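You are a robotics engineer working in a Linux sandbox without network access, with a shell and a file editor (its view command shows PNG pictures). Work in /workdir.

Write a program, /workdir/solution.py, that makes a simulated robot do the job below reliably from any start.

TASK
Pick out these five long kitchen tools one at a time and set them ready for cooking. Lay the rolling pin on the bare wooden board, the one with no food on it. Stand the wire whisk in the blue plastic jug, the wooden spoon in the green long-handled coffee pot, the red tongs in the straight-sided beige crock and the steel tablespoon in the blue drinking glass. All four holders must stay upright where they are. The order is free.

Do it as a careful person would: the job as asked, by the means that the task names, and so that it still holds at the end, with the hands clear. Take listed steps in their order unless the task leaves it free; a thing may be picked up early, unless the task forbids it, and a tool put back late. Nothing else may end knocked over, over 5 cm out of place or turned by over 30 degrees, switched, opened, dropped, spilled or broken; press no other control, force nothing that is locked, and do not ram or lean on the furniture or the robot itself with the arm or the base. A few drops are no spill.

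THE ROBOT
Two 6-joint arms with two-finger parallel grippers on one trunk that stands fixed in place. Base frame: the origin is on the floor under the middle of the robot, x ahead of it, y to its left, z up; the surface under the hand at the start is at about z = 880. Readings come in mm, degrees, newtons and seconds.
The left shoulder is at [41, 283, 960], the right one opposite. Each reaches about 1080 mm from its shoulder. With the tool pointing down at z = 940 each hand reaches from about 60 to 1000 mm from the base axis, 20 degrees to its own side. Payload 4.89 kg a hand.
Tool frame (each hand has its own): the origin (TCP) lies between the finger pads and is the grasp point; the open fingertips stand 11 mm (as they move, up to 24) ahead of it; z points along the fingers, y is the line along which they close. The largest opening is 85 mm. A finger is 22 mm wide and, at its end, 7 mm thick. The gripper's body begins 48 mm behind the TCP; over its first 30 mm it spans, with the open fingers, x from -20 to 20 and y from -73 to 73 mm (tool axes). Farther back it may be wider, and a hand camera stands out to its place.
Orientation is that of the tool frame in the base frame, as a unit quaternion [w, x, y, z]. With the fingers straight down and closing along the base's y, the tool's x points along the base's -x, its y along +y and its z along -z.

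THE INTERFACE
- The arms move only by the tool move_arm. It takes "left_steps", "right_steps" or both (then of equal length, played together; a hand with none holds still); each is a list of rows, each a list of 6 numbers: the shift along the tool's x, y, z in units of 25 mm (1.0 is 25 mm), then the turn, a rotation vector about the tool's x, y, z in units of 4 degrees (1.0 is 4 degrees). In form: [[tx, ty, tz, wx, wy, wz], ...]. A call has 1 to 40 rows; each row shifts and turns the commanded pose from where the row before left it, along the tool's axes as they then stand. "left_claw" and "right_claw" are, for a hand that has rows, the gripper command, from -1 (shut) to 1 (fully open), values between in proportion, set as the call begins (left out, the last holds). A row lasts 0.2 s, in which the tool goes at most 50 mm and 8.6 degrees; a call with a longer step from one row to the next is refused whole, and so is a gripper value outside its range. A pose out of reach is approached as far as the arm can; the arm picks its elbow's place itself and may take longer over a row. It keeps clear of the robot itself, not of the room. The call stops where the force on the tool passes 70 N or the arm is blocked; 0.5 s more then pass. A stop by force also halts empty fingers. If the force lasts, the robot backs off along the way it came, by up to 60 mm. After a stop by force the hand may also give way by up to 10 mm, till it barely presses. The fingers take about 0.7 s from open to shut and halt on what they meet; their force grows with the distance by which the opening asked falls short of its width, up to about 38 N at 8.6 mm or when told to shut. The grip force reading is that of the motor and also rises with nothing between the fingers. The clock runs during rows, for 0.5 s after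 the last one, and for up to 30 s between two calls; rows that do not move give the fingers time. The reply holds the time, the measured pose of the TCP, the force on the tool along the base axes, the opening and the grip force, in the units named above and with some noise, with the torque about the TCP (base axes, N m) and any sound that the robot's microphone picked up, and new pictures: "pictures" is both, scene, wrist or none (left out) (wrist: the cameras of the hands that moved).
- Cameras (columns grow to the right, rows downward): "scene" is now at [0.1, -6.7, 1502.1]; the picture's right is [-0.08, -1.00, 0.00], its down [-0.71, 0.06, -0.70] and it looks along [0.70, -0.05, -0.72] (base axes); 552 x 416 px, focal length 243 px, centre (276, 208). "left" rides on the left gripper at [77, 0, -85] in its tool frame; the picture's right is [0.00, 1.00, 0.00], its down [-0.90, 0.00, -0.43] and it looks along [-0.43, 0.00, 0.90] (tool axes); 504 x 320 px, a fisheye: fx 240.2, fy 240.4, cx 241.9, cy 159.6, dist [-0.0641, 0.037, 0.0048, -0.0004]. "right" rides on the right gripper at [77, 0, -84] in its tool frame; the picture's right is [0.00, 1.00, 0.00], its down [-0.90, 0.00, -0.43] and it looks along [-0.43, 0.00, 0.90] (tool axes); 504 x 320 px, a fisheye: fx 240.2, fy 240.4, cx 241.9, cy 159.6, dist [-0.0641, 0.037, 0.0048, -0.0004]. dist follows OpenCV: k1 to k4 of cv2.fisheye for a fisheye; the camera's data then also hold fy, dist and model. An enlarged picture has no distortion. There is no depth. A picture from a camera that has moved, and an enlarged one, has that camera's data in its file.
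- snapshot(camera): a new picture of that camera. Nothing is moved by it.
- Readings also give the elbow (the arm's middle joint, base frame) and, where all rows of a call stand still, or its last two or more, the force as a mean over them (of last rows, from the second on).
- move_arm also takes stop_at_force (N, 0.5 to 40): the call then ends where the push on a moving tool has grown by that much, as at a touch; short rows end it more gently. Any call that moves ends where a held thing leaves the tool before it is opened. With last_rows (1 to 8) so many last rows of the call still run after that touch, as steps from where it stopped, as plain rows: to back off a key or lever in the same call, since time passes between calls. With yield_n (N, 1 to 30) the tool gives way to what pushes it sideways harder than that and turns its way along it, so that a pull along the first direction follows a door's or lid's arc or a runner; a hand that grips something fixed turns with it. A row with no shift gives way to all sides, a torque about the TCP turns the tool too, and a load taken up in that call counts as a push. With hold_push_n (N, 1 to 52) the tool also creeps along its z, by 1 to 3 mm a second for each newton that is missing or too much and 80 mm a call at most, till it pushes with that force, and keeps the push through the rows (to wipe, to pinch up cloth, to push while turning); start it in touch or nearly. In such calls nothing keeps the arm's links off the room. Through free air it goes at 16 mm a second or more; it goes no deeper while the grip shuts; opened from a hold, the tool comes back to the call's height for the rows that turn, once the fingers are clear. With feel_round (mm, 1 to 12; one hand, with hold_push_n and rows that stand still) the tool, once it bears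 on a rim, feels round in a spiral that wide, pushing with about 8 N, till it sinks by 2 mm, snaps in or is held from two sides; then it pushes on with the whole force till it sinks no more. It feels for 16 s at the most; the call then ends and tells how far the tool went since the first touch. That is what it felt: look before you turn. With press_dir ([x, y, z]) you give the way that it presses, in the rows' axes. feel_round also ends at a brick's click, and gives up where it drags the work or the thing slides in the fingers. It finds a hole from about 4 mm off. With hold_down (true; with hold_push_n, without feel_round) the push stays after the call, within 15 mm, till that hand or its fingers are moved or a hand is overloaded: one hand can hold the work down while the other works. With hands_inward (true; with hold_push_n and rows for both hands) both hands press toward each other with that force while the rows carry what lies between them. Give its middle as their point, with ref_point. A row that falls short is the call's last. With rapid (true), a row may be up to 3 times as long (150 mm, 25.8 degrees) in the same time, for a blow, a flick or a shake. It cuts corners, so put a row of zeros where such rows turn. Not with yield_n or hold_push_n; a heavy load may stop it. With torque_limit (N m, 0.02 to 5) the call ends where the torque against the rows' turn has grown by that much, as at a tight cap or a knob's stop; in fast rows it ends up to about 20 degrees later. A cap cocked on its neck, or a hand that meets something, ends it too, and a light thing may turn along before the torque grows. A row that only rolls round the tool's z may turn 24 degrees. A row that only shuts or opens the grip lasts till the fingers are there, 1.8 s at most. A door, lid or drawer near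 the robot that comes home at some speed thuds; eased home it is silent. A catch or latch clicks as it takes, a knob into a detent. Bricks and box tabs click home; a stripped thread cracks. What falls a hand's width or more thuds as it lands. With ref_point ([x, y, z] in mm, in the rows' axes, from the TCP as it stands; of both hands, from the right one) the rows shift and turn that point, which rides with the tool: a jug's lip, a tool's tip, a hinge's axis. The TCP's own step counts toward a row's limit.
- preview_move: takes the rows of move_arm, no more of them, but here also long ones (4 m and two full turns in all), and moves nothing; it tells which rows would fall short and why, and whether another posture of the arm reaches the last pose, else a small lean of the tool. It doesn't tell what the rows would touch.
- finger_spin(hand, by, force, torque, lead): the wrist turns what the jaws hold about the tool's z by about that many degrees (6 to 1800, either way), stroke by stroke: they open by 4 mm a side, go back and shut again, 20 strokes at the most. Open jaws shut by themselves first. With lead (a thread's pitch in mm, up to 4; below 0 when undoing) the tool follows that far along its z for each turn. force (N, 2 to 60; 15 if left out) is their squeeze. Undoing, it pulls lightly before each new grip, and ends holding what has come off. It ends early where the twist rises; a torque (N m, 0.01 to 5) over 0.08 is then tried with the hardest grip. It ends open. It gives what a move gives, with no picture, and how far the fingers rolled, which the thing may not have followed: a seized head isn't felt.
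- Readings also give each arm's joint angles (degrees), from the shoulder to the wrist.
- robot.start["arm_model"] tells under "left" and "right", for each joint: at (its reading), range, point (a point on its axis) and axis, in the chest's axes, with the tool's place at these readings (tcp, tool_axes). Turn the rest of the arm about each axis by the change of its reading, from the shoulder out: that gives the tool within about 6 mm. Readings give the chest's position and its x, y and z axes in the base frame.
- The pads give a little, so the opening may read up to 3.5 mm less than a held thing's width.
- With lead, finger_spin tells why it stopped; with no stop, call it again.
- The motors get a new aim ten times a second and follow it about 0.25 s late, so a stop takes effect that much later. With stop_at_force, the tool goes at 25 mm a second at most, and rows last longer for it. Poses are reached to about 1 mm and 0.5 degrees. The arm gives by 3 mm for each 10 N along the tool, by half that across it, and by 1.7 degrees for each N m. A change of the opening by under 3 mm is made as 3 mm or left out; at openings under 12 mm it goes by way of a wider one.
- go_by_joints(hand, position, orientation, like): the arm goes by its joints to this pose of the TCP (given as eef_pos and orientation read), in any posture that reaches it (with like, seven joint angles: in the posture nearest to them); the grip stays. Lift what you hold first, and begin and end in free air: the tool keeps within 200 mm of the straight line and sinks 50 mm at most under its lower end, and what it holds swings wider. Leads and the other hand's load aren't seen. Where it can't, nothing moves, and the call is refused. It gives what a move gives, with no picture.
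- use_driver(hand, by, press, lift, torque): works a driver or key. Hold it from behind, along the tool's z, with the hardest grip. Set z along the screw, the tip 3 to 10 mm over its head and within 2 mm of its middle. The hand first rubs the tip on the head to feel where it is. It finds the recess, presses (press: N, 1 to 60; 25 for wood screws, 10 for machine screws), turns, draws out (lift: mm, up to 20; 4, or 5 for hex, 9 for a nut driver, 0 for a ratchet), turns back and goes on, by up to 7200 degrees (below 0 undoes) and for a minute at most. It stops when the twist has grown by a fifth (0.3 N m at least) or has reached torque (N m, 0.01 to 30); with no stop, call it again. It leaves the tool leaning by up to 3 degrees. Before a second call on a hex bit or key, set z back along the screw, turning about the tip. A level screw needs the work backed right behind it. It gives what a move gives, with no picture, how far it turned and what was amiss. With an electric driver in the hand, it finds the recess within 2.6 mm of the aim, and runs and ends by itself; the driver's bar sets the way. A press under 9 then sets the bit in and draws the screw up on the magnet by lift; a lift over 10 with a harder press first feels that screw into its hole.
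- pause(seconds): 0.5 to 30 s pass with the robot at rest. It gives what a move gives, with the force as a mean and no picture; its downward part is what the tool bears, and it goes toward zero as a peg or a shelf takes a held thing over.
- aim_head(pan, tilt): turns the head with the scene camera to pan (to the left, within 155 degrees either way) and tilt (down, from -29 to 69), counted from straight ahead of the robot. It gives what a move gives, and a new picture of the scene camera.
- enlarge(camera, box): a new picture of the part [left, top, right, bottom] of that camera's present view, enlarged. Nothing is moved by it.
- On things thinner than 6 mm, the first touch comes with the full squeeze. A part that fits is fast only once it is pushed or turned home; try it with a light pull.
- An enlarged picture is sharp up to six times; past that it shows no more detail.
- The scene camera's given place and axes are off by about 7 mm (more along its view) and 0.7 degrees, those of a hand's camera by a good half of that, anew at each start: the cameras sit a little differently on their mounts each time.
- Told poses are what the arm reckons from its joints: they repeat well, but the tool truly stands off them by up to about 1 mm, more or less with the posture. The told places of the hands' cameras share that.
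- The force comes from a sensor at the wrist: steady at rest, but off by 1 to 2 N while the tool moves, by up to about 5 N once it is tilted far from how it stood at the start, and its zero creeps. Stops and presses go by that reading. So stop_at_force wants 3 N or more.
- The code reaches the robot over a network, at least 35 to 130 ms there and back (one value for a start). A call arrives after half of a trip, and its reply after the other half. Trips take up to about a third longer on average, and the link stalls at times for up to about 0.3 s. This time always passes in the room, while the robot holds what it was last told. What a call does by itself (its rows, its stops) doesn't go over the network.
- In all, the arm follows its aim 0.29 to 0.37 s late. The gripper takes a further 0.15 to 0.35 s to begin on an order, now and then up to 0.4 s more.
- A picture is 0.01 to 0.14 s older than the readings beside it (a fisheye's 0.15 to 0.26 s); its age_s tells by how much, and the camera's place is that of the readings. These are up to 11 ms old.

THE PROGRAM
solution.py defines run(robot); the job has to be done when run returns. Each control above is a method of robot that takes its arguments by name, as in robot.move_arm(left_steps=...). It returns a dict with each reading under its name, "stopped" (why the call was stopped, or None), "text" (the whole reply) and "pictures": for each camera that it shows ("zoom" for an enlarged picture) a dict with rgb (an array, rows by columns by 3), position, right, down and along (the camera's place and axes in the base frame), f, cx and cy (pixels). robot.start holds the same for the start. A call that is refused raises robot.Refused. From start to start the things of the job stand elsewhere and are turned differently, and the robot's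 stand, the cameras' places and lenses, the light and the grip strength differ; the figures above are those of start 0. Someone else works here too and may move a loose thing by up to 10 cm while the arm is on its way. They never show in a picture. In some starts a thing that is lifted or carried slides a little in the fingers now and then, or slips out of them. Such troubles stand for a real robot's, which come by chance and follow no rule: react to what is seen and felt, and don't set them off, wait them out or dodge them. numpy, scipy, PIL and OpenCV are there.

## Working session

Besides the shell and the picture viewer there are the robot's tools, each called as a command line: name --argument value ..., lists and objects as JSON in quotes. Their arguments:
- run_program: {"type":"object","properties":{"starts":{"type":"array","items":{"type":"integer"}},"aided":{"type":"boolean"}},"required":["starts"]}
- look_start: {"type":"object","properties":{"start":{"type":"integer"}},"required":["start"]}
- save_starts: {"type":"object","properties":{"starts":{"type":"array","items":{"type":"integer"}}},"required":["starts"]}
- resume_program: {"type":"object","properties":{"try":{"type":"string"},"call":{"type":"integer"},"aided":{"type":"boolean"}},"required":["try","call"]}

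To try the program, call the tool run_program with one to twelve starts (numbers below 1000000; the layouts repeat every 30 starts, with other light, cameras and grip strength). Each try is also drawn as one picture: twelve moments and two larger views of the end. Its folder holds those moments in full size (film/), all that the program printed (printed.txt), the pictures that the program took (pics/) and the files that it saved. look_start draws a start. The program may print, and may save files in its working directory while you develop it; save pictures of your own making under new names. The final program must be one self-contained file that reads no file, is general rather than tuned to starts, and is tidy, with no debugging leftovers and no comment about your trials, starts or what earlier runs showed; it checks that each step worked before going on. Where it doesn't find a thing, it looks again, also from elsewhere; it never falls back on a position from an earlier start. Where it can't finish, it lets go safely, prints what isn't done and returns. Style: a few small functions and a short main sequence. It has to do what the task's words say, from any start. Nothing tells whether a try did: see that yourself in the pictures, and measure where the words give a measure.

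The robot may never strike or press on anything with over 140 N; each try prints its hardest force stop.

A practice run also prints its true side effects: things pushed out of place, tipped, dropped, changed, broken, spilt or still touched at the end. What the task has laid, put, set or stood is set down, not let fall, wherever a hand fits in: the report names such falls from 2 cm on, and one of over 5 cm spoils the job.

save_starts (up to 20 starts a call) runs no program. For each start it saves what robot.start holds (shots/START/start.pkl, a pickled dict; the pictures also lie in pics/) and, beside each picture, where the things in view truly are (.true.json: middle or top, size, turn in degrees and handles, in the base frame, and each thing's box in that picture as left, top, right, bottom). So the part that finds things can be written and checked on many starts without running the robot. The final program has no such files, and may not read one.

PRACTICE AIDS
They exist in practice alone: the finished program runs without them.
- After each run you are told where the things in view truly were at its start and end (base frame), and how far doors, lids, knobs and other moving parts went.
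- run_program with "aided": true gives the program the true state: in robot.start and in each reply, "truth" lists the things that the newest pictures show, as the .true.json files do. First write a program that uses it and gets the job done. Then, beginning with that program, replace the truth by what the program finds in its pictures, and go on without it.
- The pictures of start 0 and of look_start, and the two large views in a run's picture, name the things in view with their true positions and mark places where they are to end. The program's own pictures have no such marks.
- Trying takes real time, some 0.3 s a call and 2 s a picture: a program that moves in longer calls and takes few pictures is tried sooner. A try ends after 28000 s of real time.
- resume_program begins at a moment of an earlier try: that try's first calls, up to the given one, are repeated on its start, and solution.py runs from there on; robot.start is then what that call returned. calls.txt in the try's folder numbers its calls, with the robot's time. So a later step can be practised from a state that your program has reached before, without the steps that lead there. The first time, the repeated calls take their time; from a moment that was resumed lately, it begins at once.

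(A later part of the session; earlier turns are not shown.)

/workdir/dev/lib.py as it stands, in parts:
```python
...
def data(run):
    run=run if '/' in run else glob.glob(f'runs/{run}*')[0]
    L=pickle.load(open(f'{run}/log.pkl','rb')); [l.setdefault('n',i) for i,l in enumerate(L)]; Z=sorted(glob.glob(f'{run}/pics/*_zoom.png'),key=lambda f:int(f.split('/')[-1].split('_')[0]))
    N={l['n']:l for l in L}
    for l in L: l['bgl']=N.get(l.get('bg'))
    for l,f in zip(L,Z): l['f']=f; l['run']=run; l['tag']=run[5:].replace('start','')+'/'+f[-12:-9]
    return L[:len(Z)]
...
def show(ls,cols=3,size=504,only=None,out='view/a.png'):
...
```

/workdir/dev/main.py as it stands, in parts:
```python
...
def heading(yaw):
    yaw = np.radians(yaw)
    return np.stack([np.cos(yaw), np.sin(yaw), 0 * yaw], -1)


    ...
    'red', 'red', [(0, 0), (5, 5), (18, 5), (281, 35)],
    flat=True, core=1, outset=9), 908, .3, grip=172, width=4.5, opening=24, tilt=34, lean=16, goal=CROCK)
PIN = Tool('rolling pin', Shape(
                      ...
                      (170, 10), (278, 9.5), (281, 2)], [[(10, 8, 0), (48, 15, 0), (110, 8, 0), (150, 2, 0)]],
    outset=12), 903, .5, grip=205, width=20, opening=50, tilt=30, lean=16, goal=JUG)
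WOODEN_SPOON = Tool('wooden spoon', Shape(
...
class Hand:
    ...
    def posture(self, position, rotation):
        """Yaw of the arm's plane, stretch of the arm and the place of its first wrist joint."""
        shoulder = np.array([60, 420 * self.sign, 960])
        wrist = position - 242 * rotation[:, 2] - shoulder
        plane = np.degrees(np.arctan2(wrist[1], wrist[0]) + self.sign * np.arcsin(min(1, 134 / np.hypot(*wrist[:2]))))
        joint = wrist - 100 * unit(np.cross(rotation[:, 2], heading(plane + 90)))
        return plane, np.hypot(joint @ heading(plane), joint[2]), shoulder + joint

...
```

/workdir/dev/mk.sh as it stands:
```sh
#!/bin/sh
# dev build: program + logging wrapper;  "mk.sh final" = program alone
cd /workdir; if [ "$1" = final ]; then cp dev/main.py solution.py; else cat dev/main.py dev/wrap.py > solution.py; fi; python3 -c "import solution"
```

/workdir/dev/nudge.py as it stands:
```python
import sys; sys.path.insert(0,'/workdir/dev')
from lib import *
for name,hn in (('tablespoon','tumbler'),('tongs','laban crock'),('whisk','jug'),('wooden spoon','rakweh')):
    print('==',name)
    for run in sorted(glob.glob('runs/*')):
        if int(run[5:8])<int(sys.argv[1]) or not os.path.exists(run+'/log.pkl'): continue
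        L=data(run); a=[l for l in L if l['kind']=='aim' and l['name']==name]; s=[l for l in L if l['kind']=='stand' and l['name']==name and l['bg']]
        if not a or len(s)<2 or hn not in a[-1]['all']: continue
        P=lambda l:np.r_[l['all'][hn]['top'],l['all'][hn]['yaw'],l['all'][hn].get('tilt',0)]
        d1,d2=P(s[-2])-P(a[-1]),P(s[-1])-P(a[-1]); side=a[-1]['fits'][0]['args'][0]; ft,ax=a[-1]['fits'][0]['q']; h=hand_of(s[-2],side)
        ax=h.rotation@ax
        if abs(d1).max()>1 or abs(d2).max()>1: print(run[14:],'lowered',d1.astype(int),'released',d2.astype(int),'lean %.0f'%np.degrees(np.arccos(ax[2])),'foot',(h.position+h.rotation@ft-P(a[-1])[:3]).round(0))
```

```bash
cd /workdir; sed -i 's/opening=50, tilt=30, lean=16/opening=50, tilt=30, lean=12/; s/opening=24, tilt=34, lean=16/opening=24, tilt=34, lean=12/' dev/main.py; sh dev/mk.sh; sed -n '/^class Hand/,$p' dev/main.py | sed -n '62,400p'
```

```text
        position, rotation = self.position, self.rotation
        start = np.r_[position + rotation @ about, self.angles]
        end = np.r_[target, start[3] if yaw is None else yaw, start[4] if pitch is None else pitch]
        shift, turn = np.linalg.norm((end - start)[:3]), np.linalg.norm((end - start)[3:])
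        count = int(max((shift + np.radians(turn) * np.linalg.norm(about)) / step, turn / 6)) + 1
        rows = []
        for pose in np.linspace(start, end, count + 1)[1:]:
            next_rotation = tool_axes(*pose[3:])
            next_position = self.within_reach(pose[:3] - next_rotation @ about, next_rotation)
            swing = Rotation.from_matrix(rotation.T @ next_rotation).as_rotvec(degrees=True)
            rows.append([*((next_position - position) @ rotation / 25), *(swing / 4)])
            position, rotation = next_position, next_rotation
        return self.play(rows + [[0] * 6] * 2, opening, touch)

    def play(self, rows, opening=None, touch=None):
        options = {} if touch is None else {'stop_at_force': touch}
        if opening is not None:
            options[self.side + '_claw'] = min(1, opening / 42.5 - 1)
        for first in range(0, len(rows), 40):
            try:
                self.reply = self.robot.move_arm(**{self.side + '_steps': rows[first:first + 40]}, **options)
            except self.robot.Refused as refusal:
                raise Setback(refusal) from refusal
            if self.reply['stopped'] and touch is None:
                raise Setback(self.reply['stopped'])
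            if self.reply['stopped']:
                return True
        return False

    def grip(self, opening):
        self.play([[0] * 6] * 4, opening)

    def park(self, y=480):
        self.move([430, self.sign * y, 1370], 0, 16, opening=85, step=45)

    def look(self, point, radius, background=None):
        """An enlarged picture of what lies within a radius of a point ahead of the camera."""
        ray = self.camera_axes @ ((point - self.position) @ self.rotation - self.camera_place)
        height, focal, column = len(self.lens['rgb']), self.lens['f'], round(self.lens['cx'])
        half = round(min(height / 2, focal * np.arctan(radius / np.linalg.norm(ray))))
        row = round(np.clip(self.lens['cy'] + focal * np.arctan2(ray[1], ray[2]), half, height - half))
        reply = self.robot.enlarge(camera=self.side, box=[column - half, row - half, column + half, row + half])
        return View(reply['pictures']['zoom'], self.rotation @ self.camera_error, background)

    def calibrate(self):
        """Find out where the camera truly sits from how it sees the open fingers."""
        def frames(errors):
            return self.position + ((11, 0, 0) - errors) @ self.rotation.T, self.rotation[:, 2], self.rotation[:, 1]

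        span = np.arange(-10, 11, 1.5)
        view = self.look(self.position, 75)
        self.camera_error = best_fit(view, FINGER_PADS, frames, grid(span, span, span), (1, 1, 1))[1]

    def watch(self, point, radius, yaw):
        """Face a point from aside of a hand that works toward `yaw`; gives a function that takes views of it."""
        x, y, _ = point - 380 * heading(yaw - 55 * self.sign)
        spot = np.array([max(x, 500), self.sign * max(self.sign * y, -30), 1300])
        way = point - spot
        self.move(spot, np.degrees(np.arctan2(way[1], way[0])),
                  np.degrees(np.arctan2(np.hypot(*way[:2]), -way[2])) - 15, step=45)
        self.grip(85)
        return partial(self.look, point, radius, self.look(point, radius))

    def let_go(self, opening):
        self.grip(opening)
        self.taken_from = None
        self.move(self.position - 50 * self.rotation[:, 2] + 10 * UP, step=12)
        self.move(self.position - 50 * self.rotation[:, 2] + 40 * UP)
        self.move(self.position - 20 * self.rotation[:, 2] + 80 * UP, opening=85)

    def clear(self):
        """Put back what the hand still holds, and withdraw it."""
        if self.taken_from:
            self.grip(0)
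        if self.taken_from and self.width > 2:
            position, yaw, pitch = self.taken_from
            if np.linalg.norm(self.position - position) > 60:
                self.move(self.position + 130 * UP)
                self.move(at_height(position, 1200), yaw, pitch)
                self.move(position + 60 * UP)
            self.move(position, step=3, touch=5)
        if self.width < 80:
            self.let_go(self.width + 15)
        self.move(at_height(self.position, max(self.position[2], 1200)))
        self.park()


# ---------------------------------------------------------------- the job

def require(condition, complaint):
    if not condition:
        raise Setback(complaint)


def found(thing, *fits):
    score, pose = max(fits, key=lambda fit: fit[0])
    require(score > thing.least_score, f'the {thing.name} is not in sight')
    return pose


def found_again(thing, fit):
    """Less of a match will do near where a thing has just been seen."""
    return found(thing._replace(least_score=.7 * thing.least_score), fit)


def lies_on(board, places, margin):
    offsets = (places[..., :2] - board[:2]) @ heading(board[2] + np.array([0, 90]))[:, :2].T
    return (abs(offsets) < np.array(BOARD.shape.profile[2]) * (.5, 1) - margin).all(-1)


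class Kitchen:
    def __init__(self, robot):
        self.hands = Hand(robot, 'left', 1), Hand(robot, 'right', -1)
        self.places = {}
        self.released = {}
        self.fruit = np.zeros((0, 2))
        for hand in self.hands:
            hand.park()
            hand.calibrate()

    def survey(self, tool, attempt):
        """Find the empty holders, the board and the tool, from other lookouts at each attempt."""
        views = []
        for hand, y in product(self.hands, (130, 480)):
            hand.park(y + (0, -70, 70)[attempt % 3])
            views.append(hand.look(at_height([640, hand.position[1]], COUNTER), 315))
        filled = [placed.goal for placed in self.released if placed is not tool]
        for holder in (JUG, POT, CROCK, GLASS):
            if holder not in filled:
                score, place = max((fit_holder(view, holder, self.others(holder)) for view in views),
                                   key=lambda fit: fit[0])
                if score > holder.least_score:
                    self.places[holder] = place
        if tool is PIN:
            self.places[BOARD] = found(BOARD, *(fit_lying(view, BOARD) for view in views))
            self.fruit = np.vstack([view.places_of('fruit', self.places[BOARD], 905) for view in views])
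        require(tool.goal in self.places, f'the {tool.goal.name} is not in sight')
        return found(tool, *(fit_lying(view, tool) for view in views))

    def others(self, holder):
        return [place[:2] for other, place in self.places.items() if other not in (holder, BOARD)]

    def obstacles(self):
        """Upright cylinders (x, y, radius, top) round the holders and what stands in them."""
        cylinders = [(*place, holder.radius, holder.rim) for holder, place in self.places.items() if holder is not BOARD]
        for tool, yaw in self.released.items():
            if tool is not PIN:
                cylinders += [(*(self.places[tool.goal] + .3 * part * heading(yaw)[:2]), 35, tool.goal.floor + part + 15)
                              for part in (.55 * tool.shape.length, .9 * tool.shape.length)]
        return cylinders

    def plan_grasp(self, hand, tool, pose):
        """The point between the pads, and the hand's yaw and pitch."""
        yaw = pose[2]
        point = at_height(pose, tool.height) + (tool.grip - tool.shape.length / 2) * heading(yaw)
        plane = hand.posture(point, tool_axes(0, 0))[0]
        if tool is PIN:
            return point, plane + wrap(yaw - plane, 180), 0
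        if tool is TONGS:  # by one arm, since they lie open over other things
            point, yaw = point + 22.5 * heading(yaw + 90) - 5 * UP, yaw + 6

        def cost(angles):
            rotation = tool_axes(*angles)
            position = point - 15 * rotation[:, 2]
            twist = abs(angles[0] - hand.posture(position, rotation)[0])
            return (10 * max(0, twist - 172) + abs(wrap(angles[0] - yaw)) + angles[1] / 100
                    + max(hand.shortfall(position + lift * UP, rotation, self.obstacles()) for lift in (0, 20)))

        yaws = wrap(yaw + np.arange(-12, 13, 2) - plane) + plane
        return point, *min(product(yaws, range(-tool.tilt, 1, 2)), key=cost)

    def hover(self, hand, tool, pose):
        """Hold the hand over the tool until two looks agree on where it lies."""
        point, yaw, pitch = self.plan_grasp(hand, tool, pose)
        hand.move(point + 300 * UP, yaw, pitch, step=45)
        for _ in range(6):
            hand.move(point + 140 * UP, yaw, pitch or -20)
            view = hand.look(at_height(pose, tool.height), 300)
            before, pose = pose, found_again(tool, fit_lying(view, tool, pose))
            point, yaw, pitch = self.plan_grasp(hand, tool, pose)
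            if np.hypot(*(pose - before)[:2]) < 6 and abs(wrap(pose[2] - before[2], 180)) < 3:
                return point, yaw, pitch
        raise Setback(f'the {tool.name} does not lie still')

    def pick(self, hand, tool, pose):
        """Grip and lift the tool; gives its foot and its axis in the tool frame."""
        point, yaw, pitch = self.hover(hand, tool, pose)
        grasp = point - 5 * UP if tool is PIN else point - 15 * tool_axes(yaw, pitch)[:, 2]
        hand.move(grasp + 55 * UP, yaw, pitch, opening=tool.opening)
        if tool is PIN:
            hand.move(grasp, yaw, pitch, step=5, touch=5)
        else:
            require(not hand.move(grasp + 24 * UP, yaw, pitch, step=5, touch=4), 'something is in the way')
            if hand.move(grasp - 14 * UP, yaw, pitch, step=2, touch=4):
                hand.move(hand.position + 1.5 * UP, yaw, pitch)
        require(hand.position[2] < grasp[2] + 18, f'the fingers do not get down to the {tool.name}')
        hand.grip(0)
        require(abs(hand.width - tool.width) < 2.5 + tool.width / 8, f'the fingers missed the {tool.name}')
        hand.taken_from = hand.position, yaw, pitch
        foot, axis = np.array([point - tool.grip * heading(yaw) - hand.position, heading(yaw)]) @ hand.rotation
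        hand.move(hand.position + 35 * UP + 7 * heading(yaw + 90) * (tool is TONGS), step=8)
        hand.move(at_height(hand.position, PIN_CARRY_HEIGHT if tool is PIN else CARRY_HEIGHT + 20))
        return foot, axis

    def plan_insertion(self, hand, tool, foot, axis):
        """The hand's yaw and pitch that stand the tool in its holder, leaning away from the robot."""
        holder, place = tool.goal, self.places[tool.goal]
        plane = hand.posture(at_height(place, holder.floor), tool_axes(0, 0))[0]
        upright = 90 - np.degrees(np.arctan2(-axis[2], -axis[0]))

        def cost(option):
            turn, lean = option
            rotation = tool_axes(plane + turn, upright - lean)
            return abs(turn) / 60 - lean / 6 + max(
                hand.shortfall(at_height(place, z) - rotation @ foot, rotation, self.obstacles())
                for z in (holder.floor, holder.rim + 12))

        turn, lean = min(product(range(-60, 61, 10), range(tool.lean, -13, -2)), key=cost)
        return plane + turn, upright - lean

    def has_moved(self, goal, view):
        """Note anew where a holder or the board is; true if it is no longer where it was."""
        before = self.places[goal]
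        fit = fit_lying(view, goal, before) if goal is BOARD else fit_holder(view, goal, self.others(goal), before)
        self.places[goal] = found_again(goal, fit)
        return np.hypot(*(self.places[goal] - before)[:2]) > 25

    def aim(self, hand, tool, gripped, look):
        """Move the tool until its foot is seen just over the middle of the holder; gives the foot."""
        holder, (foot, axis) = tool.goal, gripped
        for _ in range(6):
            yaw, pitch = self.plan_insertion(hand, tool, foot, axis)
            place = self.places[holder]
            if np.hypot(*(hand.reach(foot)[:2] - place)) > 40:
                hand.move(at_height(hand.reach(foot), CARRY_HEIGHT), about=foot)
                hand.move(at_height(place, CARRY_HEIGHT), yaw, pitch, about=foot)
            hand.move(at_height(place, holder.rim + 35), yaw, pitch, about=foot, step=20)
            require(hand.width > tool.width / 2, f'the {tool.name} has slipped out')
            view = look()
            score, *held = fit_held(view, hand, tool, *gripped)
            foot, axis = held if score > .12 else (foot, axis)
            if not self.has_moved(holder, view) and np.hypot(*(hand.reach(foot)[:2] - self.places[holder])) < 10:
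                return foot
        raise Setback(f'the {tool.name} does not come to rest over the {holder.name}')

    def stand(self, hand, watcher, tool, gripped):
        """Carry the tool to its holder, lower it to the holder's floor and let it go."""
        holder, foot = tool.goal, gripped[0]
        yaw, pitch = self.plan_insertion(hand, tool, *gripped)
        hand.move(at_height(hand.position - (50, 0, 0), CARRY_HEIGHT + foot[2]), yaw, 0)
        hand.move(at_height(self.places[holder], CARRY_HEIGHT) - 100 * heading(yaw), yaw, pitch, about=foot)
        look = watcher.watch(at_height(self.places[holder], holder.rim + 40), 210, yaw)
        for _ in range(3):
            foot = self.aim(hand, tool, gripped, look)
            place = self.places[holder]
            hand.move(at_height(place, holder.rim + 25), about=foot, touch=4)
            if not hand.move(at_height(place, holder.floor + 20), about=foot, step=5, touch=4):
                hand.move(hand.position - 45 * UP, step=1.6, touch=3)
            if hand.reach(foot)[2] < holder.floor + 40 and not self.has_moved(holder, look()):
                self.released[tool] = hand.angles[0]
                hand.let_go(tool.opening)
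                return require(fit_standing(look(), tool, place)[0] > .2, f'it is not seen in the {holder.name}')
            hand.move(at_height(hand.reach(foot), CARRY_HEIGHT), about=foot, step=15)
        raise Setback(f'the {tool.name} does not go into the {holder.name}')

    def plan_pin(self, hand):
        """The place and yaw nearest the board's middle line at which the pin's handles touch nothing."""
        board = self.places[BOARD]
        fruit = self.fruit[~lies_on(board, self.fruit, margin=-8)]
        circles = np.vstack([at_height(fruit, 0), np.array(self.obstacles())[:, :3]])
        plane = hand.posture(at_height(board, 1000), tool_axes(0, 0))[0]

        def cost(option):
            shift, turn = option
            line = shift * heading(board[2]) + np.outer(np.linspace(-200, 200, 41), heading(board[2] + turn))
            room = np.min(np.linalg.norm((board + line)[:, None, :2] - circles[:, :2], axis=2) - circles[:, 2])
            return 5 * max(0, 26 - room) + abs(shift) + 3 * abs(turn)

        shift, turn = min(product(range(-60, 61, 10), range(-14, 15, 2)), key=cost)
        return at_height(board, PIN_CARRY_HEIGHT) + shift * heading(board[2]), plane + wrap(board[2] + turn - plane, 180)

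    def lay(self, hand, watcher):
        """Carry the pin in front of the holders to the board, and set it down there."""
        target, yaw = self.plan_pin(hand)
        hand.move([480, hand.position[1], PIN_CARRY_HEIGHT], step=25)
        hand.move([480, target[1], PIN_CARRY_HEIGHT], yaw, step=25)
        look = watcher.watch(at_height(target, 930), 280, 0)
        for _ in range(4):
            hand.move(*self.plan_pin(hand), 0, step=25)
            if not self.has_moved(BOARD, look()):
                break
        else:
            raise Setback('the board does not lie still')
        require(hand.width > PIN.width / 2, 'it has slipped out')
        hand.move(at_height(hand.position, 975), step=20)
        hand.move(at_height(hand.position, 900), step=2.5, touch=6)
        hand.let_go(PIN.opening)
        board = self.places[BOARD]
        pose = found_again(PIN, fit_lying(look(), PIN._replace(height=BOARD.height + PIN.width / 2), board))
        require(lies_on(board, pose, margin=15), 'it has rolled off the board')

    def put(self, tool, attempt):
        pose = self.survey(tool, attempt)
        hand, watcher = self.hands if pose[1] + self.places[tool.goal][1] > 0 else self.hands[::-1]
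        gripped = self.pick(hand, tool, pose)
        if tool is PIN:
            self.lay(hand, watcher)
        else:
            self.stand(hand, watcher, tool, gripped)

    def clear(self):
        """Withdraw both hands, an empty one first."""
        for hand in sorted(self.hands, key=lambda hand: hand.width < 80):
            for _ in range(3):
                try:
                    hand.clear()
                    break
                except Setback as setback:
                    print(f'{hand.side} hand: {setback}')

    def finish(self, tool):
        for attempt in range(ATTEMPTS):
            try:
                self.put(tool, attempt)
                return True
            except Setback as setback:
                print(f'{tool.name}: {setback}')
            finally:
                self.clear()
        return False


def run(robot):
    kitchen = Kitchen(robot)
    undone = [tool for tool in (TABLESPOON, TONGS, PIN, WHISK, WOODEN_SPOON) if not kitchen.finish(tool)]
    for tool in undone:
        print(f'Not done: the {tool.name} is not seen at the {tool.goal.name}.')
    if not undone:
        print('All five tools are in their places.')
```

run_program --starts '[128,136,147,120,123,125,132,133]' --aided true

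```text
start 128: the program ran to its end; ended at 441 s after 208 calls; force stops 0; side effects: none; picture: runs/018_start128/film.png
truly, at the start (base frame, mm): rolling pin middle [665.0, 20.0, 915.0], turned -180.0 degrees; bread board middle [646.0, -541.0, 886.0], turned 86.0 degrees; tablespoon middle [574.0, -308.0, 883.0], turned -119.0 degrees; tumbler top [986.0, 8.0, 890.0], turned 16.0 degrees; tongs middle [704.0, -66.0, 905.0], turned 177.0 degrees; laban crock top [850.0, -230.0, 886.0], turned 90.0 degrees; whisk middle [700.0, 95.0, 911.0], turned -180.0 degrees; jug top [740.0, 320.0, 884.0], turned 90.0 degrees; wooden spoon middle [700.0, -49.0, 892.0], turned -179.0 degrees; rakweh top [590.0, 320.0, 884.0], turned 90.0 degrees; coffee pot middle [590.0, 389.0, 955.0], turned 90.0 degrees; round baking tray middle [700.0, 20.0, 894.0], turned 90.0 degrees; measuring jug middle [740.0, 345.0, 945.0], turned 90.0 degrees; orange half middle [823.0, -375.0, 915.0], turned 90.0 degrees; lemon half middle [823.0, -470.0, 911.0], turned 90.0 degrees; yoghurt crock middle [850.0, -230.0, 933.0], turned 90.0 degrees
truly, at the end (base frame, mm): rolling pin middle [649.0, -538.0, 920.0], turned 86.0 degrees; bread board middle [646.0, -541.0, 886.0], turned 86.0 degrees; tablespoon middle [1004.0, 16.0, 969.0], turned 123.0 degrees; tumbler top [986.0, 8.0, 890.0], turned 16.0 degrees; tongs middle [900.0, -226.0, 1004.0], turned -14.0 degrees; laban crock top [850.0, -231.0, 886.0], turned 91.0 degrees; whisk middle [772.0, 319.0, 1007.0], turned 178.0 degrees; jug top [738.0, 320.0, 884.0], turned 90.0 degrees; wooden spoon middle [636.0, 325.0, 1005.0], turned 1.0 degrees; rakweh top [590.0, 320.0, 884.0], turned 90.0 degrees
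truly, parts that move: coffee mill crank turns from 0 (shut) to 360 (open) degrees: 0 at the start, 0 to 0 on the way, 0 at the end; nutcracker crank turns from 0 (shut) to 1080 (open) degrees: 0 at the start, 0 to 0 on the way, 0 at the end; nutcracker ram slides from 0 (shut) to 31 (open) mm: 0 at the start, 0 to 0 on the way, 0 at the end; citrus press ram slides from 0 (shut) to 75 (open) mm: -0 at the start, -0 to -0 on the way, -0 at the end; dough press lever turns from 0 (shut) to 85 (open) degrees: -0 at the start, -0 to -0 on the way, -0 at the end
All five tools are in their places.

start 136: the program ran to its end; ended at 442 s after 210 calls; force stops 0; side effects: none; picture: runs/018_start136/film.png
truly, at the start (base frame, mm): rolling pin middle [665.0, 70.0, 915.0], turned 180.0 degrees; bread board middle [599.0, -461.0, 886.0], turned 90.0 degrees; tablespoon middle [726.0, -266.0, 883.0], turned 9.0 degrees; tumbler top [998.0, 37.0, 890.0], turned -48.0 degrees; tongs middle [704.0, -16.0, 905.0], turned 177.0 degrees; laban crock top [850.0, -180.0, 886.0], turned 90.0 degrees; whisk middle [700.0, 145.0, 911.0], turned 180.0 degrees; jug top [735.0, 395.0, 884.0], turned 100.0 degrees; wooden spoon middle [700.0, 1.0, 892.0], turned -179.0 degrees; rakweh top [590.0, 370.0, 884.0], turned 90.0 degrees; coffee pot middle [590.0, 439.0, 955.0], turned 90.0 degrees; measuring jug middle [731.0, 419.0, 945.0], turned 100.0 degrees; round baking tray middle [700.0, 70.0, 894.0], turned 90.0 degrees; yoghurt crock middle [850.0, -180.0, 933.0], turned 90.0 degrees; orange half middle [823.0, -325.0, 915.0], turned 90.0 degrees
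truly, at the end (base frame, mm): rolling pin middle [598.0, -475.0, 920.0], turned 90.0 degrees; bread board middle [599.0, -461.0, 886.0], turned 90.0 degrees; tablespoon middle [984.0, 54.0, 971.0], turned 132.0 degrees; tumbler top [998.0, 37.0, 890.0], turned -47.0 degrees; tongs middle [900.0, -173.0, 1004.0], turned -8.0 degrees; laban crock top [850.0, -181.0, 886.0], turned 91.0 degrees; whisk middle [770.0, 397.0, 1007.0], turned -174.0 degrees; jug top [735.0, 394.0, 884.0], turned 101.0 degrees; wooden spoon middle [635.0, 384.0, 1005.0], turned 13.0 degrees; rakweh top [590.0, 370.0, 884.0], turned 90.0 degrees
truly, parts that move: nutcracker crank turns from 0 (shut) to 1080 (open) degrees: 0 at the start, 0 to 0 on the way, 0 at the end; coffee mill crank turns from 0 (shut) to 360 (open) degrees: 0 at the start, 0 to 0 on the way, 0 at the end; nutcracker ram slides from 0 (shut) to 31 (open) mm: 0 at the start, 0 to 0 on the way, 0 at the end; citrus press ram slides from 0 (shut) to 75 (open) mm: -0 at the start, -0 to -0 on the way, -0 at the end; dough press lever turns from 0 (shut) to 85 (open) degrees: -0 at the start, -0 to -0 on the way, -0 at the end
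All five tools are in their places.

start 147: the program ran to its end; ended at 423 s after 202 calls; force stops 0; side effects: none; picture: runs/018_start147/film.png
truly, at the start (base frame, mm): rolling pin middle [615.0, 20.0, 915.0], turned 180.0 degrees; bread board middle [590.0, -486.0, 886.0], turned 108.0 degrees; tablespoon middle [529.0, -262.0, 883.0], turned 96.0 degrees; tumbler top [949.0, -19.0, 890.0], turned -126.0 degrees; tongs middle [654.0, -66.0, 905.0], turned 177.0 degrees; laban crock top [800.0, -230.0, 886.0], turned 90.0 degrees; whisk middle [650.0, 95.0, 911.0], turned 180.0 degrees; jug top [671.0, 441.0, 884.0], turned 81.0 degrees; wooden spoon middle [650.0, -49.0, 892.0], turned -179.0 degrees; rakweh top [485.0, 314.0, 884.0], turned 81.0 degrees; coffee pot middle [496.0, 382.0, 955.0], turned 81.0 degrees; yoghurt crock middle [800.0, -230.0, 933.0], turned 90.0 degrees; round baking tray middle [650.0, 20.0, 894.0], turned 90.0 degrees; orange half middle [773.0, -375.0, 915.0], turned 90.0 degrees; measuring jug middle [675.0, 465.0, 945.0], turned 81.0 degrees; dough ball middle [820.0, 275.0, 909.0], turned 90.0 degrees
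truly, at the end (base frame, mm): rolling pin middle [588.0, -484.0, 920.0], turned 108.0 degrees; bread board middle [590.0, -486.0, 886.0], turned 108.0 degrees; tablespoon middle [974.0, -12.0, 977.0], turned 105.0 degrees; tumbler top [949.0, -19.0, 890.0], turned -126.0 degrees; tongs middle [849.0, -237.0, 1006.0], turned -28.0 degrees; laban crock top [800.0, -230.0, 886.0], turned 90.0 degrees; whisk middle [700.0, 454.0, 1008.0], turned -166.0 degrees; jug top [669.0, 441.0, 884.0], turned 81.0 degrees; wooden spoon middle [531.0, 322.0, 1004.0], turned 8.0 degrees; rakweh top [485.0, 314.0, 884.0], turned 81.0 degrees
truly, parts that move: coffee mill crank turns from 0 (shut) to 360 (open) degrees: 0 at the start, 0 to 0 on the way, 0 at the end; nutcracker crank turns from 0 (shut) to 1080 (open) degrees: 0 at the start, 0 to 0 on the way, 0 at the end; nutcracker ram slides from 0 (shut) to 31 (open) mm: 0 at the start, 0 to 0 on the way, 0 at the end; citrus press ram slides from 0 (shut) to 75 (open) mm: -0 at the start, -0 to -0 on the way, -0 at the end; dough press lever turns from 0 (shut) to 85 (open) degrees: -0 at the start, -0 to -0 on the way, -0 at the end
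All five tools are in their places.

start 120: the program ran to its end; ended at 476 s after 228 calls; force stops 0; side effects: none; picture: runs/018_start120/film.png
truly, at the start (base frame, mm): rolling pin middle [615.0, 70.0, 915.0], turned 180.0 degrees; bread board middle [547.0, -506.0, 886.0], turned -76.0 degrees; tablespoon middle [567.0, -279.0, 883.0], turned 113.0 degrees; tumbler top [964.0, 49.0, 890.0], turned 100.0 degrees; tongs middle [654.0, -16.0, 905.0], turned 177.0 degrees; laban crock top [800.0, -180.0, 886.0], turned 90.0 degrees; whisk middle [650.0, 145.0, 911.0], turned 180.0 degrees; jug top [690.0, 370.0, 884.0], turned 90.0 degrees; wooden spoon middle [650.0, 1.0, 892.0], turned -179.0 degrees; rakweh top [514.0, 540.0, 884.0], turned -80.0 degrees; measuring jug middle [690.0, 395.0, 945.0], turned 90.0 degrees; round baking tray middle [650.0, 70.0, 894.0], turned 90.0 degrees; yoghurt crock middle [800.0, -180.0, 933.0], turned 90.0 degrees; orange half middle [773.0, -325.0, 915.0], turned 90.0 degrees; coffee pot middle [525.0, 472.0, 955.0], turned -80.0 degrees; dough ball middle [820.0, 325.0, 909.0], turned 90.0 degrees
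truly, at the end (base frame, mm): rolling pin middle [548.0, -504.0, 920.0], turned 104.0 degrees; bread board middle [547.0, -506.0, 886.0], turned -76.0 degrees; tablespoon middle [989.0, 58.0, 977.0], turned 113.0 degrees; tumbler top [964.0, 49.0, 890.0], turned 100.0 degrees; tongs middle [850.0, -172.0, 1004.0], turned -8.0 degrees; laban crock top [800.0, -180.0, 886.0], turned 90.0 degrees; whisk middle [725.0, 377.0, 1006.0], turned -172.0 degrees; jug top [690.0, 370.0, 884.0], turned 90.0 degrees; wooden spoon middle [556.0, 561.0, 1003.0], turned 28.0 degrees; rakweh top [514.0, 540.0, 884.0], turned -80.0 degrees; coffee pot middle [525.0, 472.0, 955.0], turned -80.0 degrees
truly, parts that move: coffee mill crank turns from 0 (shut) to 360 (open) degrees: 0 at the start, 0 to 0 on the way, 0 at the end; nutcracker crank turns from 0 (shut) to 1080 (open) degrees: 0 at the start, 0 to 0 on the way, 0 at the end; nutcracker ram slides from 0 (shut) to 31 (open) mm: 0 at the start, 0 to 0 on the way, 0 at the end; citrus press ram slides from 0 (shut) to 75 (open) mm: -0 at the start, -0 to -0 on the way, -0 at the end; top table linen drawer slides from 0 (shut) to 580 (open) mm: 0 at the start, 0 to 0 on the way, 0 at the end; dough press lever turns from 0 (shut) to 85 (open) degrees: -0 at the start, -0 to -0 on the way, -0 at the end
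whisk: the fingers missed the whisk
All five tools are in their places.

start 123: the program ran to its end; ended at 542 s after 260 calls; force stops 0; side effects: none; picture: runs/018_start123/film.png
truly, at the start (base frame, mm): rolling pin middle [615.0, -30.0, 915.0], turned 180.0 degrees; bread board middle [544.0, -523.0, 886.0], turned -77.0 degrees; tablespoon middle [584.0, -275.0, 883.0], turned 90.0 degrees; tumbler top [906.0, -69.0, 890.0], turned 101.0 degrees; tongs middle [654.0, -116.0, 905.0], turned 177.0 degrees; laban crock top [816.0, -300.0, 886.0], turned 91.0 degrees; whisk middle [650.0, 45.0, 911.0], turned 180.0 degrees; jug top [690.0, 270.0, 884.0], turned 90.0 degrees; wooden spoon middle [650.0, -99.0, 892.0], turned -179.0 degrees; rakweh top [540.0, 270.0, 884.0], turned 90.0 degrees; coffee pot middle [540.0, 339.0, 955.0], turned 90.0 degrees; round baking tray middle [650.0, -30.0, 894.0], turned 90.0 degrees; measuring jug middle [690.0, 295.0, 945.0], turned 90.0 degrees; orange half middle [773.0, -425.0, 915.0], turned 90.0 degrees; yoghurt crock middle [816.0, -300.0, 933.0], turned 91.0 degrees
truly, at the end (base frame, mm): rolling pin middle [544.0, -522.0, 920.0], turned 103.0 degrees; bread board middle [544.0, -523.0, 886.0], turned -77.0 degrees; tablespoon middle [925.0, -65.0, 969.0], turned 91.0 degrees; tumbler top [906.0, -69.0, 890.0], turned 101.0 degrees; tongs middle [866.0, -304.0, 1005.0], turned -24.0 degrees; laban crock top [816.0, -300.0, 886.0], turned 91.0 degrees; whisk middle [723.0, 269.0, 1008.0], turned 179.0 degrees; jug top [689.0, 270.0, 884.0], turned 90.0 degrees; wooden spoon middle [586.0, 269.0, 1006.0], turned -3.0 degrees; rakweh top [540.0, 270.0, 884.0], turned 90.0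 degrees
truly, parts that move: coffee mill crank turns from 0 (shut) to 360 (open) degrees: 0 at the start, 0 to 0 on the way, 0 at the end; nutcracker crank turns from 0 (shut) to 1080 (open) degrees: 0 at the start, 0 to 0 on the way, 0 at the end; nutcracker ram slides from 0 (shut) to 31 (open) mm: 0 at the start, 0 to 0 on the way, 0 at the end; citrus press ram slides from 0 (shut) to 75 (open) mm: -0 at the start, -0 to -0 on the way, -0 at the end; dough press lever turns from 0 (shut) to 85 (open) degrees: -0 at the start, -0 to -0 on the way, -0 at the end
 375.4 #184 stop stopped in row 4 (left hand): the held thing left the tool; the commanded pose is now the measured one
wooden spoon: stopped in row 4 (left hand): the held thing left the tool; the commanded pose is now the measured one
 433.8 #211 stop stopped in row 7 (left hand): the held thing left the tool; the commanded pose is now the measured one
wooden spoon: stopped in row 7 (left hand): the held thing left the tool; the commanded pose is now the measured one
All five tools are in their places.

start 125: the program ran to its end; ended at 439 s after 212 calls; force stops 0; side effects: none; picture: runs/018_start125/film.png
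truly, at the start (base frame, mm): rolling pin middle [615.0, 20.0, 915.0], turned 180.0 degrees; bread board middle [587.0, -527.0, 886.0], turned -81.0 degrees; tablespoon middle [532.0, -274.0, 883.0], turned -65.0 degrees; tumbler top [937.0, 38.0, 890.0], turned 86.0 degrees; tongs middle [654.0, -66.0, 904.0], turned 177.0 degrees; laban crock top [800.0, -230.0, 886.0], turned 90.0 degrees; whisk middle [639.0, 92.0, 911.0], turned 180.0 degrees; jug top [690.0, 320.0, 884.0], turned 90.0 degrees; wooden spoon middle [650.0, -49.0, 892.0], turned -179.0 degrees; rakweh top [492.0, 518.0, 884.0], turned 3.0 degrees; measuring jug middle [690.0, 345.0, 945.0], turned 90.0 degrees; yoghurt crock middle [800.0, -230.0, 933.0], turned 90.0 degrees; coffee pot middle [561.0, 521.0, 955.0], turned 3.0 degrees; round baking tray middle [650.0, 20.0, 894.0], turned 90.0 degrees; orange half middle [773.0, -375.0, 915.0], turned 90.0 degrees; dough ball middle [820.0, 275.0, 909.0], turned 90.0 degrees
truly, at the end (base frame, mm): rolling pin middle [582.0, -534.0, 920.0], turned 99.0 degrees; bread board middle [587.0, -527.0, 886.0], turned -81.0 degrees; tablespoon middle [964.0, 43.0, 977.0], turned 111.0 degrees; tumbler top [937.0, 38.0, 890.0], turned 86.0 degrees; tongs middle [849.0, -234.0, 1004.0], turned -14.0 degrees; laban crock top [800.0, -230.0, 886.0], turned 90.0 degrees; whisk middle [723.0, 321.0, 1007.0], turned -179.0 degrees; jug top [689.0, 320.0, 884.0], turned 90.0 degrees; wooden spoon middle [534.0, 535.0, 1005.0], turned 30.0 degrees; rakweh top [492.0, 518.0, 884.0], turned 2.0 degrees; coffee pot middle [560.0, 521.0, 955.0], turned 2.0 degrees
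truly, parts that move: coffee mill crank turns from 0 (shut) to 360 (open) degrees: 0 at the start, 0 to 0 on the way, 0 at the end; nutcracker crank turns from 0 (shut) to 1080 (open) degrees: 0 at the start, 0 to 0 on the way, 0 at the end; nutcracker ram slides from 0 (shut) to 31 (open) mm: 0 at the start, 0 to 0 on the way, 0 at the end; citrus press ram slides from 0 (shut) to 75 (open) mm: -0 at the start, -0 to -0 on the way, -0 at the end; dough press lever turns from 0 (shut) to 85 (open) degrees: -0 at the start, -0 to -0 on the way, -0 at the end
All five tools are in their places.

start 132: the program ran to its end; ended at 428 s after 212 calls; force stops 0; side effects: none; picture: runs/018_start132/film.png
truly, at the start (base frame, mm): rolling pin middle [665.0, 70.0, 915.0], turned 180.0 degrees; bread board middle [570.0, -357.0, 886.0], turned -92.0 degrees; tablespoon middle [634.0, -175.0, 883.0], turned 90.0 degrees; tumbler top [1018.0, 82.0, 890.0], turned 121.0 degrees; tongs middle [704.0, -16.0, 905.0], turned 177.0 degrees; laban crock top [850.0, -180.0, 886.0], turned 90.0 degrees; whisk middle [700.0, 145.0, 911.0], turned 180.0 degrees; jug top [733.0, 389.0, 884.0], turned 103.0 degrees; wooden spoon middle [700.0, 1.0, 892.0], turned -179.0 degrees; rakweh top [586.0, 418.0, 884.0], turned 90.0 degrees; coffee pot middle [586.0, 487.0, 955.0], turned 90.0 degrees; measuring jug middle [727.0, 413.0, 945.0], turned 103.0 degrees; yoghurt crock middle [850.0, -180.0, 933.0], turned 90.0 degrees; round baking tray middle [700.0, 70.0, 894.0], turned 90.0 degrees; orange half middle [823.0, -325.0, 915.0], turned 90.0 degrees; lemon half middle [823.0, -420.0, 911.0], turned 90.0 degrees
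truly, at the end (base frame, mm): rolling pin middle [566.0, -367.0, 920.0], turned 88.0 degrees; bread board middle [570.0, -357.0, 886.0], turned -92.0 degrees; tablespoon middle [991.0, 74.0, 974.0], turned 99.0 degrees; tumbler top [1018.0, 82.0, 890.0], turned 121.0 degrees; tongs middle [899.0, -179.0, 1004.0], turned -12.0 degrees; laban crock top [850.0, -182.0, 886.0], turned 93.0 degrees; whisk middle [766.0, 399.0, 1008.0], turned -166.0 degrees; jug top [733.0, 389.0, 884.0], turned 103.0 degrees; wooden spoon middle [630.0, 433.0, 1004.0], turned 18.0 degrees; rakweh top [586.0, 418.0, 884.0], turned 90.0 degrees
truly, parts that move: coffee mill crank turns from 0 (shut) to 360 (open) degrees: 0 at the start, 0 to 0 on the way, 0 at the end; nutcracker crank turns from 0 (shut) to 1080 (open) degrees: 0 at the start, 0 to 0 on the way, 0 at the end; nutcracker ram slides from 0 (shut) to 31 (open) mm: 0 at the start, 0 to 0 on the way, 0 at the end; citrus press ram slides from 0 (shut) to 75 (open) mm: -0 at the start, -0 to -0 on the way, -0 at the end; dough press lever turns from 0 (shut) to 85 (open) degrees: -0 at the start, -0 to -0 on the way, -0 at the end
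  75.8 #40 stop stopped in row 15 (right hand): the arm was blocked (forearm on something outside); the commanded pose is now 
All five tools are in their places.

start 133: the program ran to its end; ended at 530 s after 254 calls; force stops 0; side effects: none; picture: runs/018_start133/film.png
truly, at the start (base frame, mm): rolling pin middle [565.0, 20.0, 915.0], turned 180.0 degrees; bread board middle [530.0, -350.0, 886.0], turned 180.0 degrees; tablespoon middle [534.0, -225.0, 883.0], turned 90.0 degrees; tumbler top [907.0, -19.0, 890.0], turned 45.0 degrees; tongs middle [604.0, -66.0, 905.0], turned 177.0 degrees; laban crock top [750.0, -230.0, 886.0], turned 90.0 degrees; whisk middle [600.0, 95.0, 911.0], turned 180.0 degrees; jug top [640.0, 320.0, 884.0], turned 90.0 degrees; wooden spoon middle [600.0, -49.0, 892.0], turned -179.0 degrees; orange half middle [723.0, -375.0, 915.0], turned 90.0 degrees; yoghurt crock middle [750.0, -230.0, 933.0], turned 90.0 degrees; lemon half middle [723.0, -470.0, 911.0], turned 90.0 degrees; measuring jug middle [640.0, 345.0, 945.0], turned 90.0 degrees; orange half middle [817.0, -375.0, 915.0], turned 90.0 degrees; fruit board middle [770.0, -470.0, 888.0], turned -90.0 degrees; lemon half middle [817.0, -470.0, 911.0], turned 90.0 degrees
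truly, at the end (base frame, mm): rolling pin middle [530.0, -335.0, 920.0], turned -168.0 degrees; bread board middle [530.0, -350.0, 886.0], turned 180.0 degrees; tablespoon middle [932.0, -11.0, 976.0], turned 109.0 degrees; tumbler top [907.0, -19.0, 890.0], turned 45.0 degrees; tongs middle [799.0, -233.0, 1004.0], turned -20.0 degrees; laban crock top [750.0, -230.0, 886.0], turned 90.0 degrees; whisk middle [674.0, 319.0, 1008.0], turned -180.0 degrees; jug top [640.0, 319.0, 884.0], turned 91.0 degrees; wooden spoon middle [475.0, 523.0, 1005.0], turned 32.0 degrees; rakweh top [432.0, 506.0, 884.0], turned 8.0 degrees; coffee pot middle [500.0, 515.0, 955.0], turned 8.0 degrees
truly, parts that move: coffee mill crank turns from 0 (shut) to 360 (open) degrees: 0 at the start, 0 to 0 on the way, 0 at the end; nutcracker crank turns from 0 (shut) to 1080 (open) degrees: 0 at the start, 0 to 0 on the way, 0 at the end; nutcracker ram slides from 0 (shut) to 31 (open) mm: 0 at the start, 0 to 0 on the way, 0 at the end; citrus press ram slides from 0 (shut) to 75 (open) mm: -0 at the start, -0 to -0 on the way, -0 at the end; dough press lever turns from 0 (shut) to 85 (open) degrees: -0 at the start, -0 to -0 on the way, -0 at the end; dough press ram slides from 0 (shut) to 86 (open) mm: -0 at the start, -0 to -0 on the way, -0 at the end
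 214.1 #104 stop stopped in row 4 (right hand): the held thing left the tool; the commanded pose is now the measured one
rolling pin: stopped in row 4 (right hand): the held thing left the tool; the commanded pose is now the measured one
 263.9 #129 stop stopped in row 4 (right hand): the held thing left the tool; the commanded pose is now the measured one
rolling pin: stopped in row 4 (right hand): the held thing left the tool; the commanded pose is now the measured one
All five tools are in their places.
```

```bash
cd /workdir; export OMP_NUM_THREADS=1; grep -v "survey" runs/018_start132/dev.txt | head -16 | cut -c1-170; sed -n 38,43p runs/018_start132/calls.txt | cut -c1-260; ls runs/018_start132/film | head -20
cat > /tmp/a.py <<'E'
import sys; sys.path.insert(0,'/workdir/dev')
from lib import *
L=data('018_start132'); ls=[l for l in L if l['name']=='tablespoon' and l['kind'] in('aim','stand')]
h=Hand.__new__(Hand); h.sign=-1
for l in ls:
    p,R,w=l['hands']['right']; pl,st,j=h.posture(p,R); print(l['n'],l['kind'],p.round(0),R[:,2].round(2),'plane %.0f stretch %.0f'%(pl,st),j.round(0),(j-127*heading(pl+90)).round(0),l['all'].get('laban crock',{}).get('top'))
show(ls[-3:],only=[],size=440)
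E
python3 /tmp/a.py
```

```text
  26.8 #15 hover right 15 fit_lying tablespoon 0.76 [-3.9  0.2  0.1]
  34.0 #18 stop stopped in row 10 (right hand): the force on the tool changed by as much as was asked; the commanded pose now 
  37.1 #20 grip right 0 10.80 [ 694.  -175.1  906.6] [  0.2 -24. ]
  53.1 #26 grip left 85 85.30 [ 680.3  237.3 1299.8] [-24.6  39.1]
  58.2 #31 held 31 tablespoon 0.57 foot change [-0.8 -0.  -5.3] true mark (along, off, side) [95.6 -1.  -0.1]
  58.2 #31 aim left 31 fit_holder blue glass 0.52 [ 5.  -4.5]
  60.9 #33 held 33 tablespoon 0.51 foot change [-2.9 -0.  -3.2] true mark (along, off, side) [94.5 -1.2 -0.4]
  60.9 #33 aim left 33 fit_holder blue glass 0.54 [ 4.9 -4.5]
  63.0 #35 held 35 tablespoon 0.68 foot change [-2.2 -0.  -6.2] true mark (along, off, side) [93.5 -1.1 -1. ]
  63.0 #35 aim left 35 fit_holder blue glass 0.51 [ 4.9 -4.6]
  65.1 #37 held 37 tablespoon 0.45 foot change [-2.7 -0.  -3.7] true mark (along, off, side) [94.8 -2.  -0.5]
  65.1 #37 aim left 37 fit_holder blue glass 0.53 [ 4.9 -4.5]
  75.8 #40 stop stopped in row 15 (right hand): the arm was blocked (forearm on something outside); the commanded pose is now 
  75.8 #41 stand left 41 fit_holder blue glass 0.32 [ 4.8 -3.3]
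  78.0 #42 grip right 30 30.50 [ 962.9   77.6 1061.3] [ 0.4 81.1]
  83.2 #46 stand left 46 fit_standing tablespoon 0.63 [ 12.5  -6.5 -26.5  -9.1 -22.7]
38 67.0 s move_arm
39 72.3 s move_arm
40 75.8 s move_arm
41 75.9 s enlarge
42 78.0 s move_arm
43 80.0 s move_arm
00_0s.png
01_25s.png
02_44s.png
03_67s.png
04_89s.png
05_115s.png
06_149s.png
07_175s.png
08_224s.png
09_282s.png
10_340s.png
11_428s.png
31 aim [ 993.   60. 1177.] [ 0.8   0.46 -0.39] plane 17 stretch 806 [ 762.  -64. 1179.] [ 799. -185. 1179.] [850.0, -180.0, 886.0]
33 aim [ 957.   72. 1166.] [ 0.98  0.   -0.18] plane 27 stretch 806 [ 701.   62. 1111.] [ 760.  -51. 1111.] [850.0, -180.0, 886.0]
35 aim [ 978.   65. 1172.] [ 0.92  0.17 -0.35] plane 23 stretch 805 [ 722.   10. 1164.] [ 773. -106. 1164.] [850.0, -180.0, 886.0]
37 aim [ 959.   72. 1165.] [ 0.98  0.   -0.17] plane 27 stretch 806 [ 703.   62. 1108.] [ 761.  -51. 1108.] [850.0, -180.0, 886.0]
41 stand [ 962.   78. 1063.] [ 0.99  0.01 -0.15] plane 27 stretch 801 [ 708.   68. 1000.] [ 767.  -45. 1000.] [850.0, -180.0, 886.0]
46 stand [ 844.   76. 1208.] [ 0.99  0.01 -0.15] plane 32 stretch 730 [ 589.   65. 1146.] [ 656.  -43. 1146.] [850.0, -180.0, 886.0]
```

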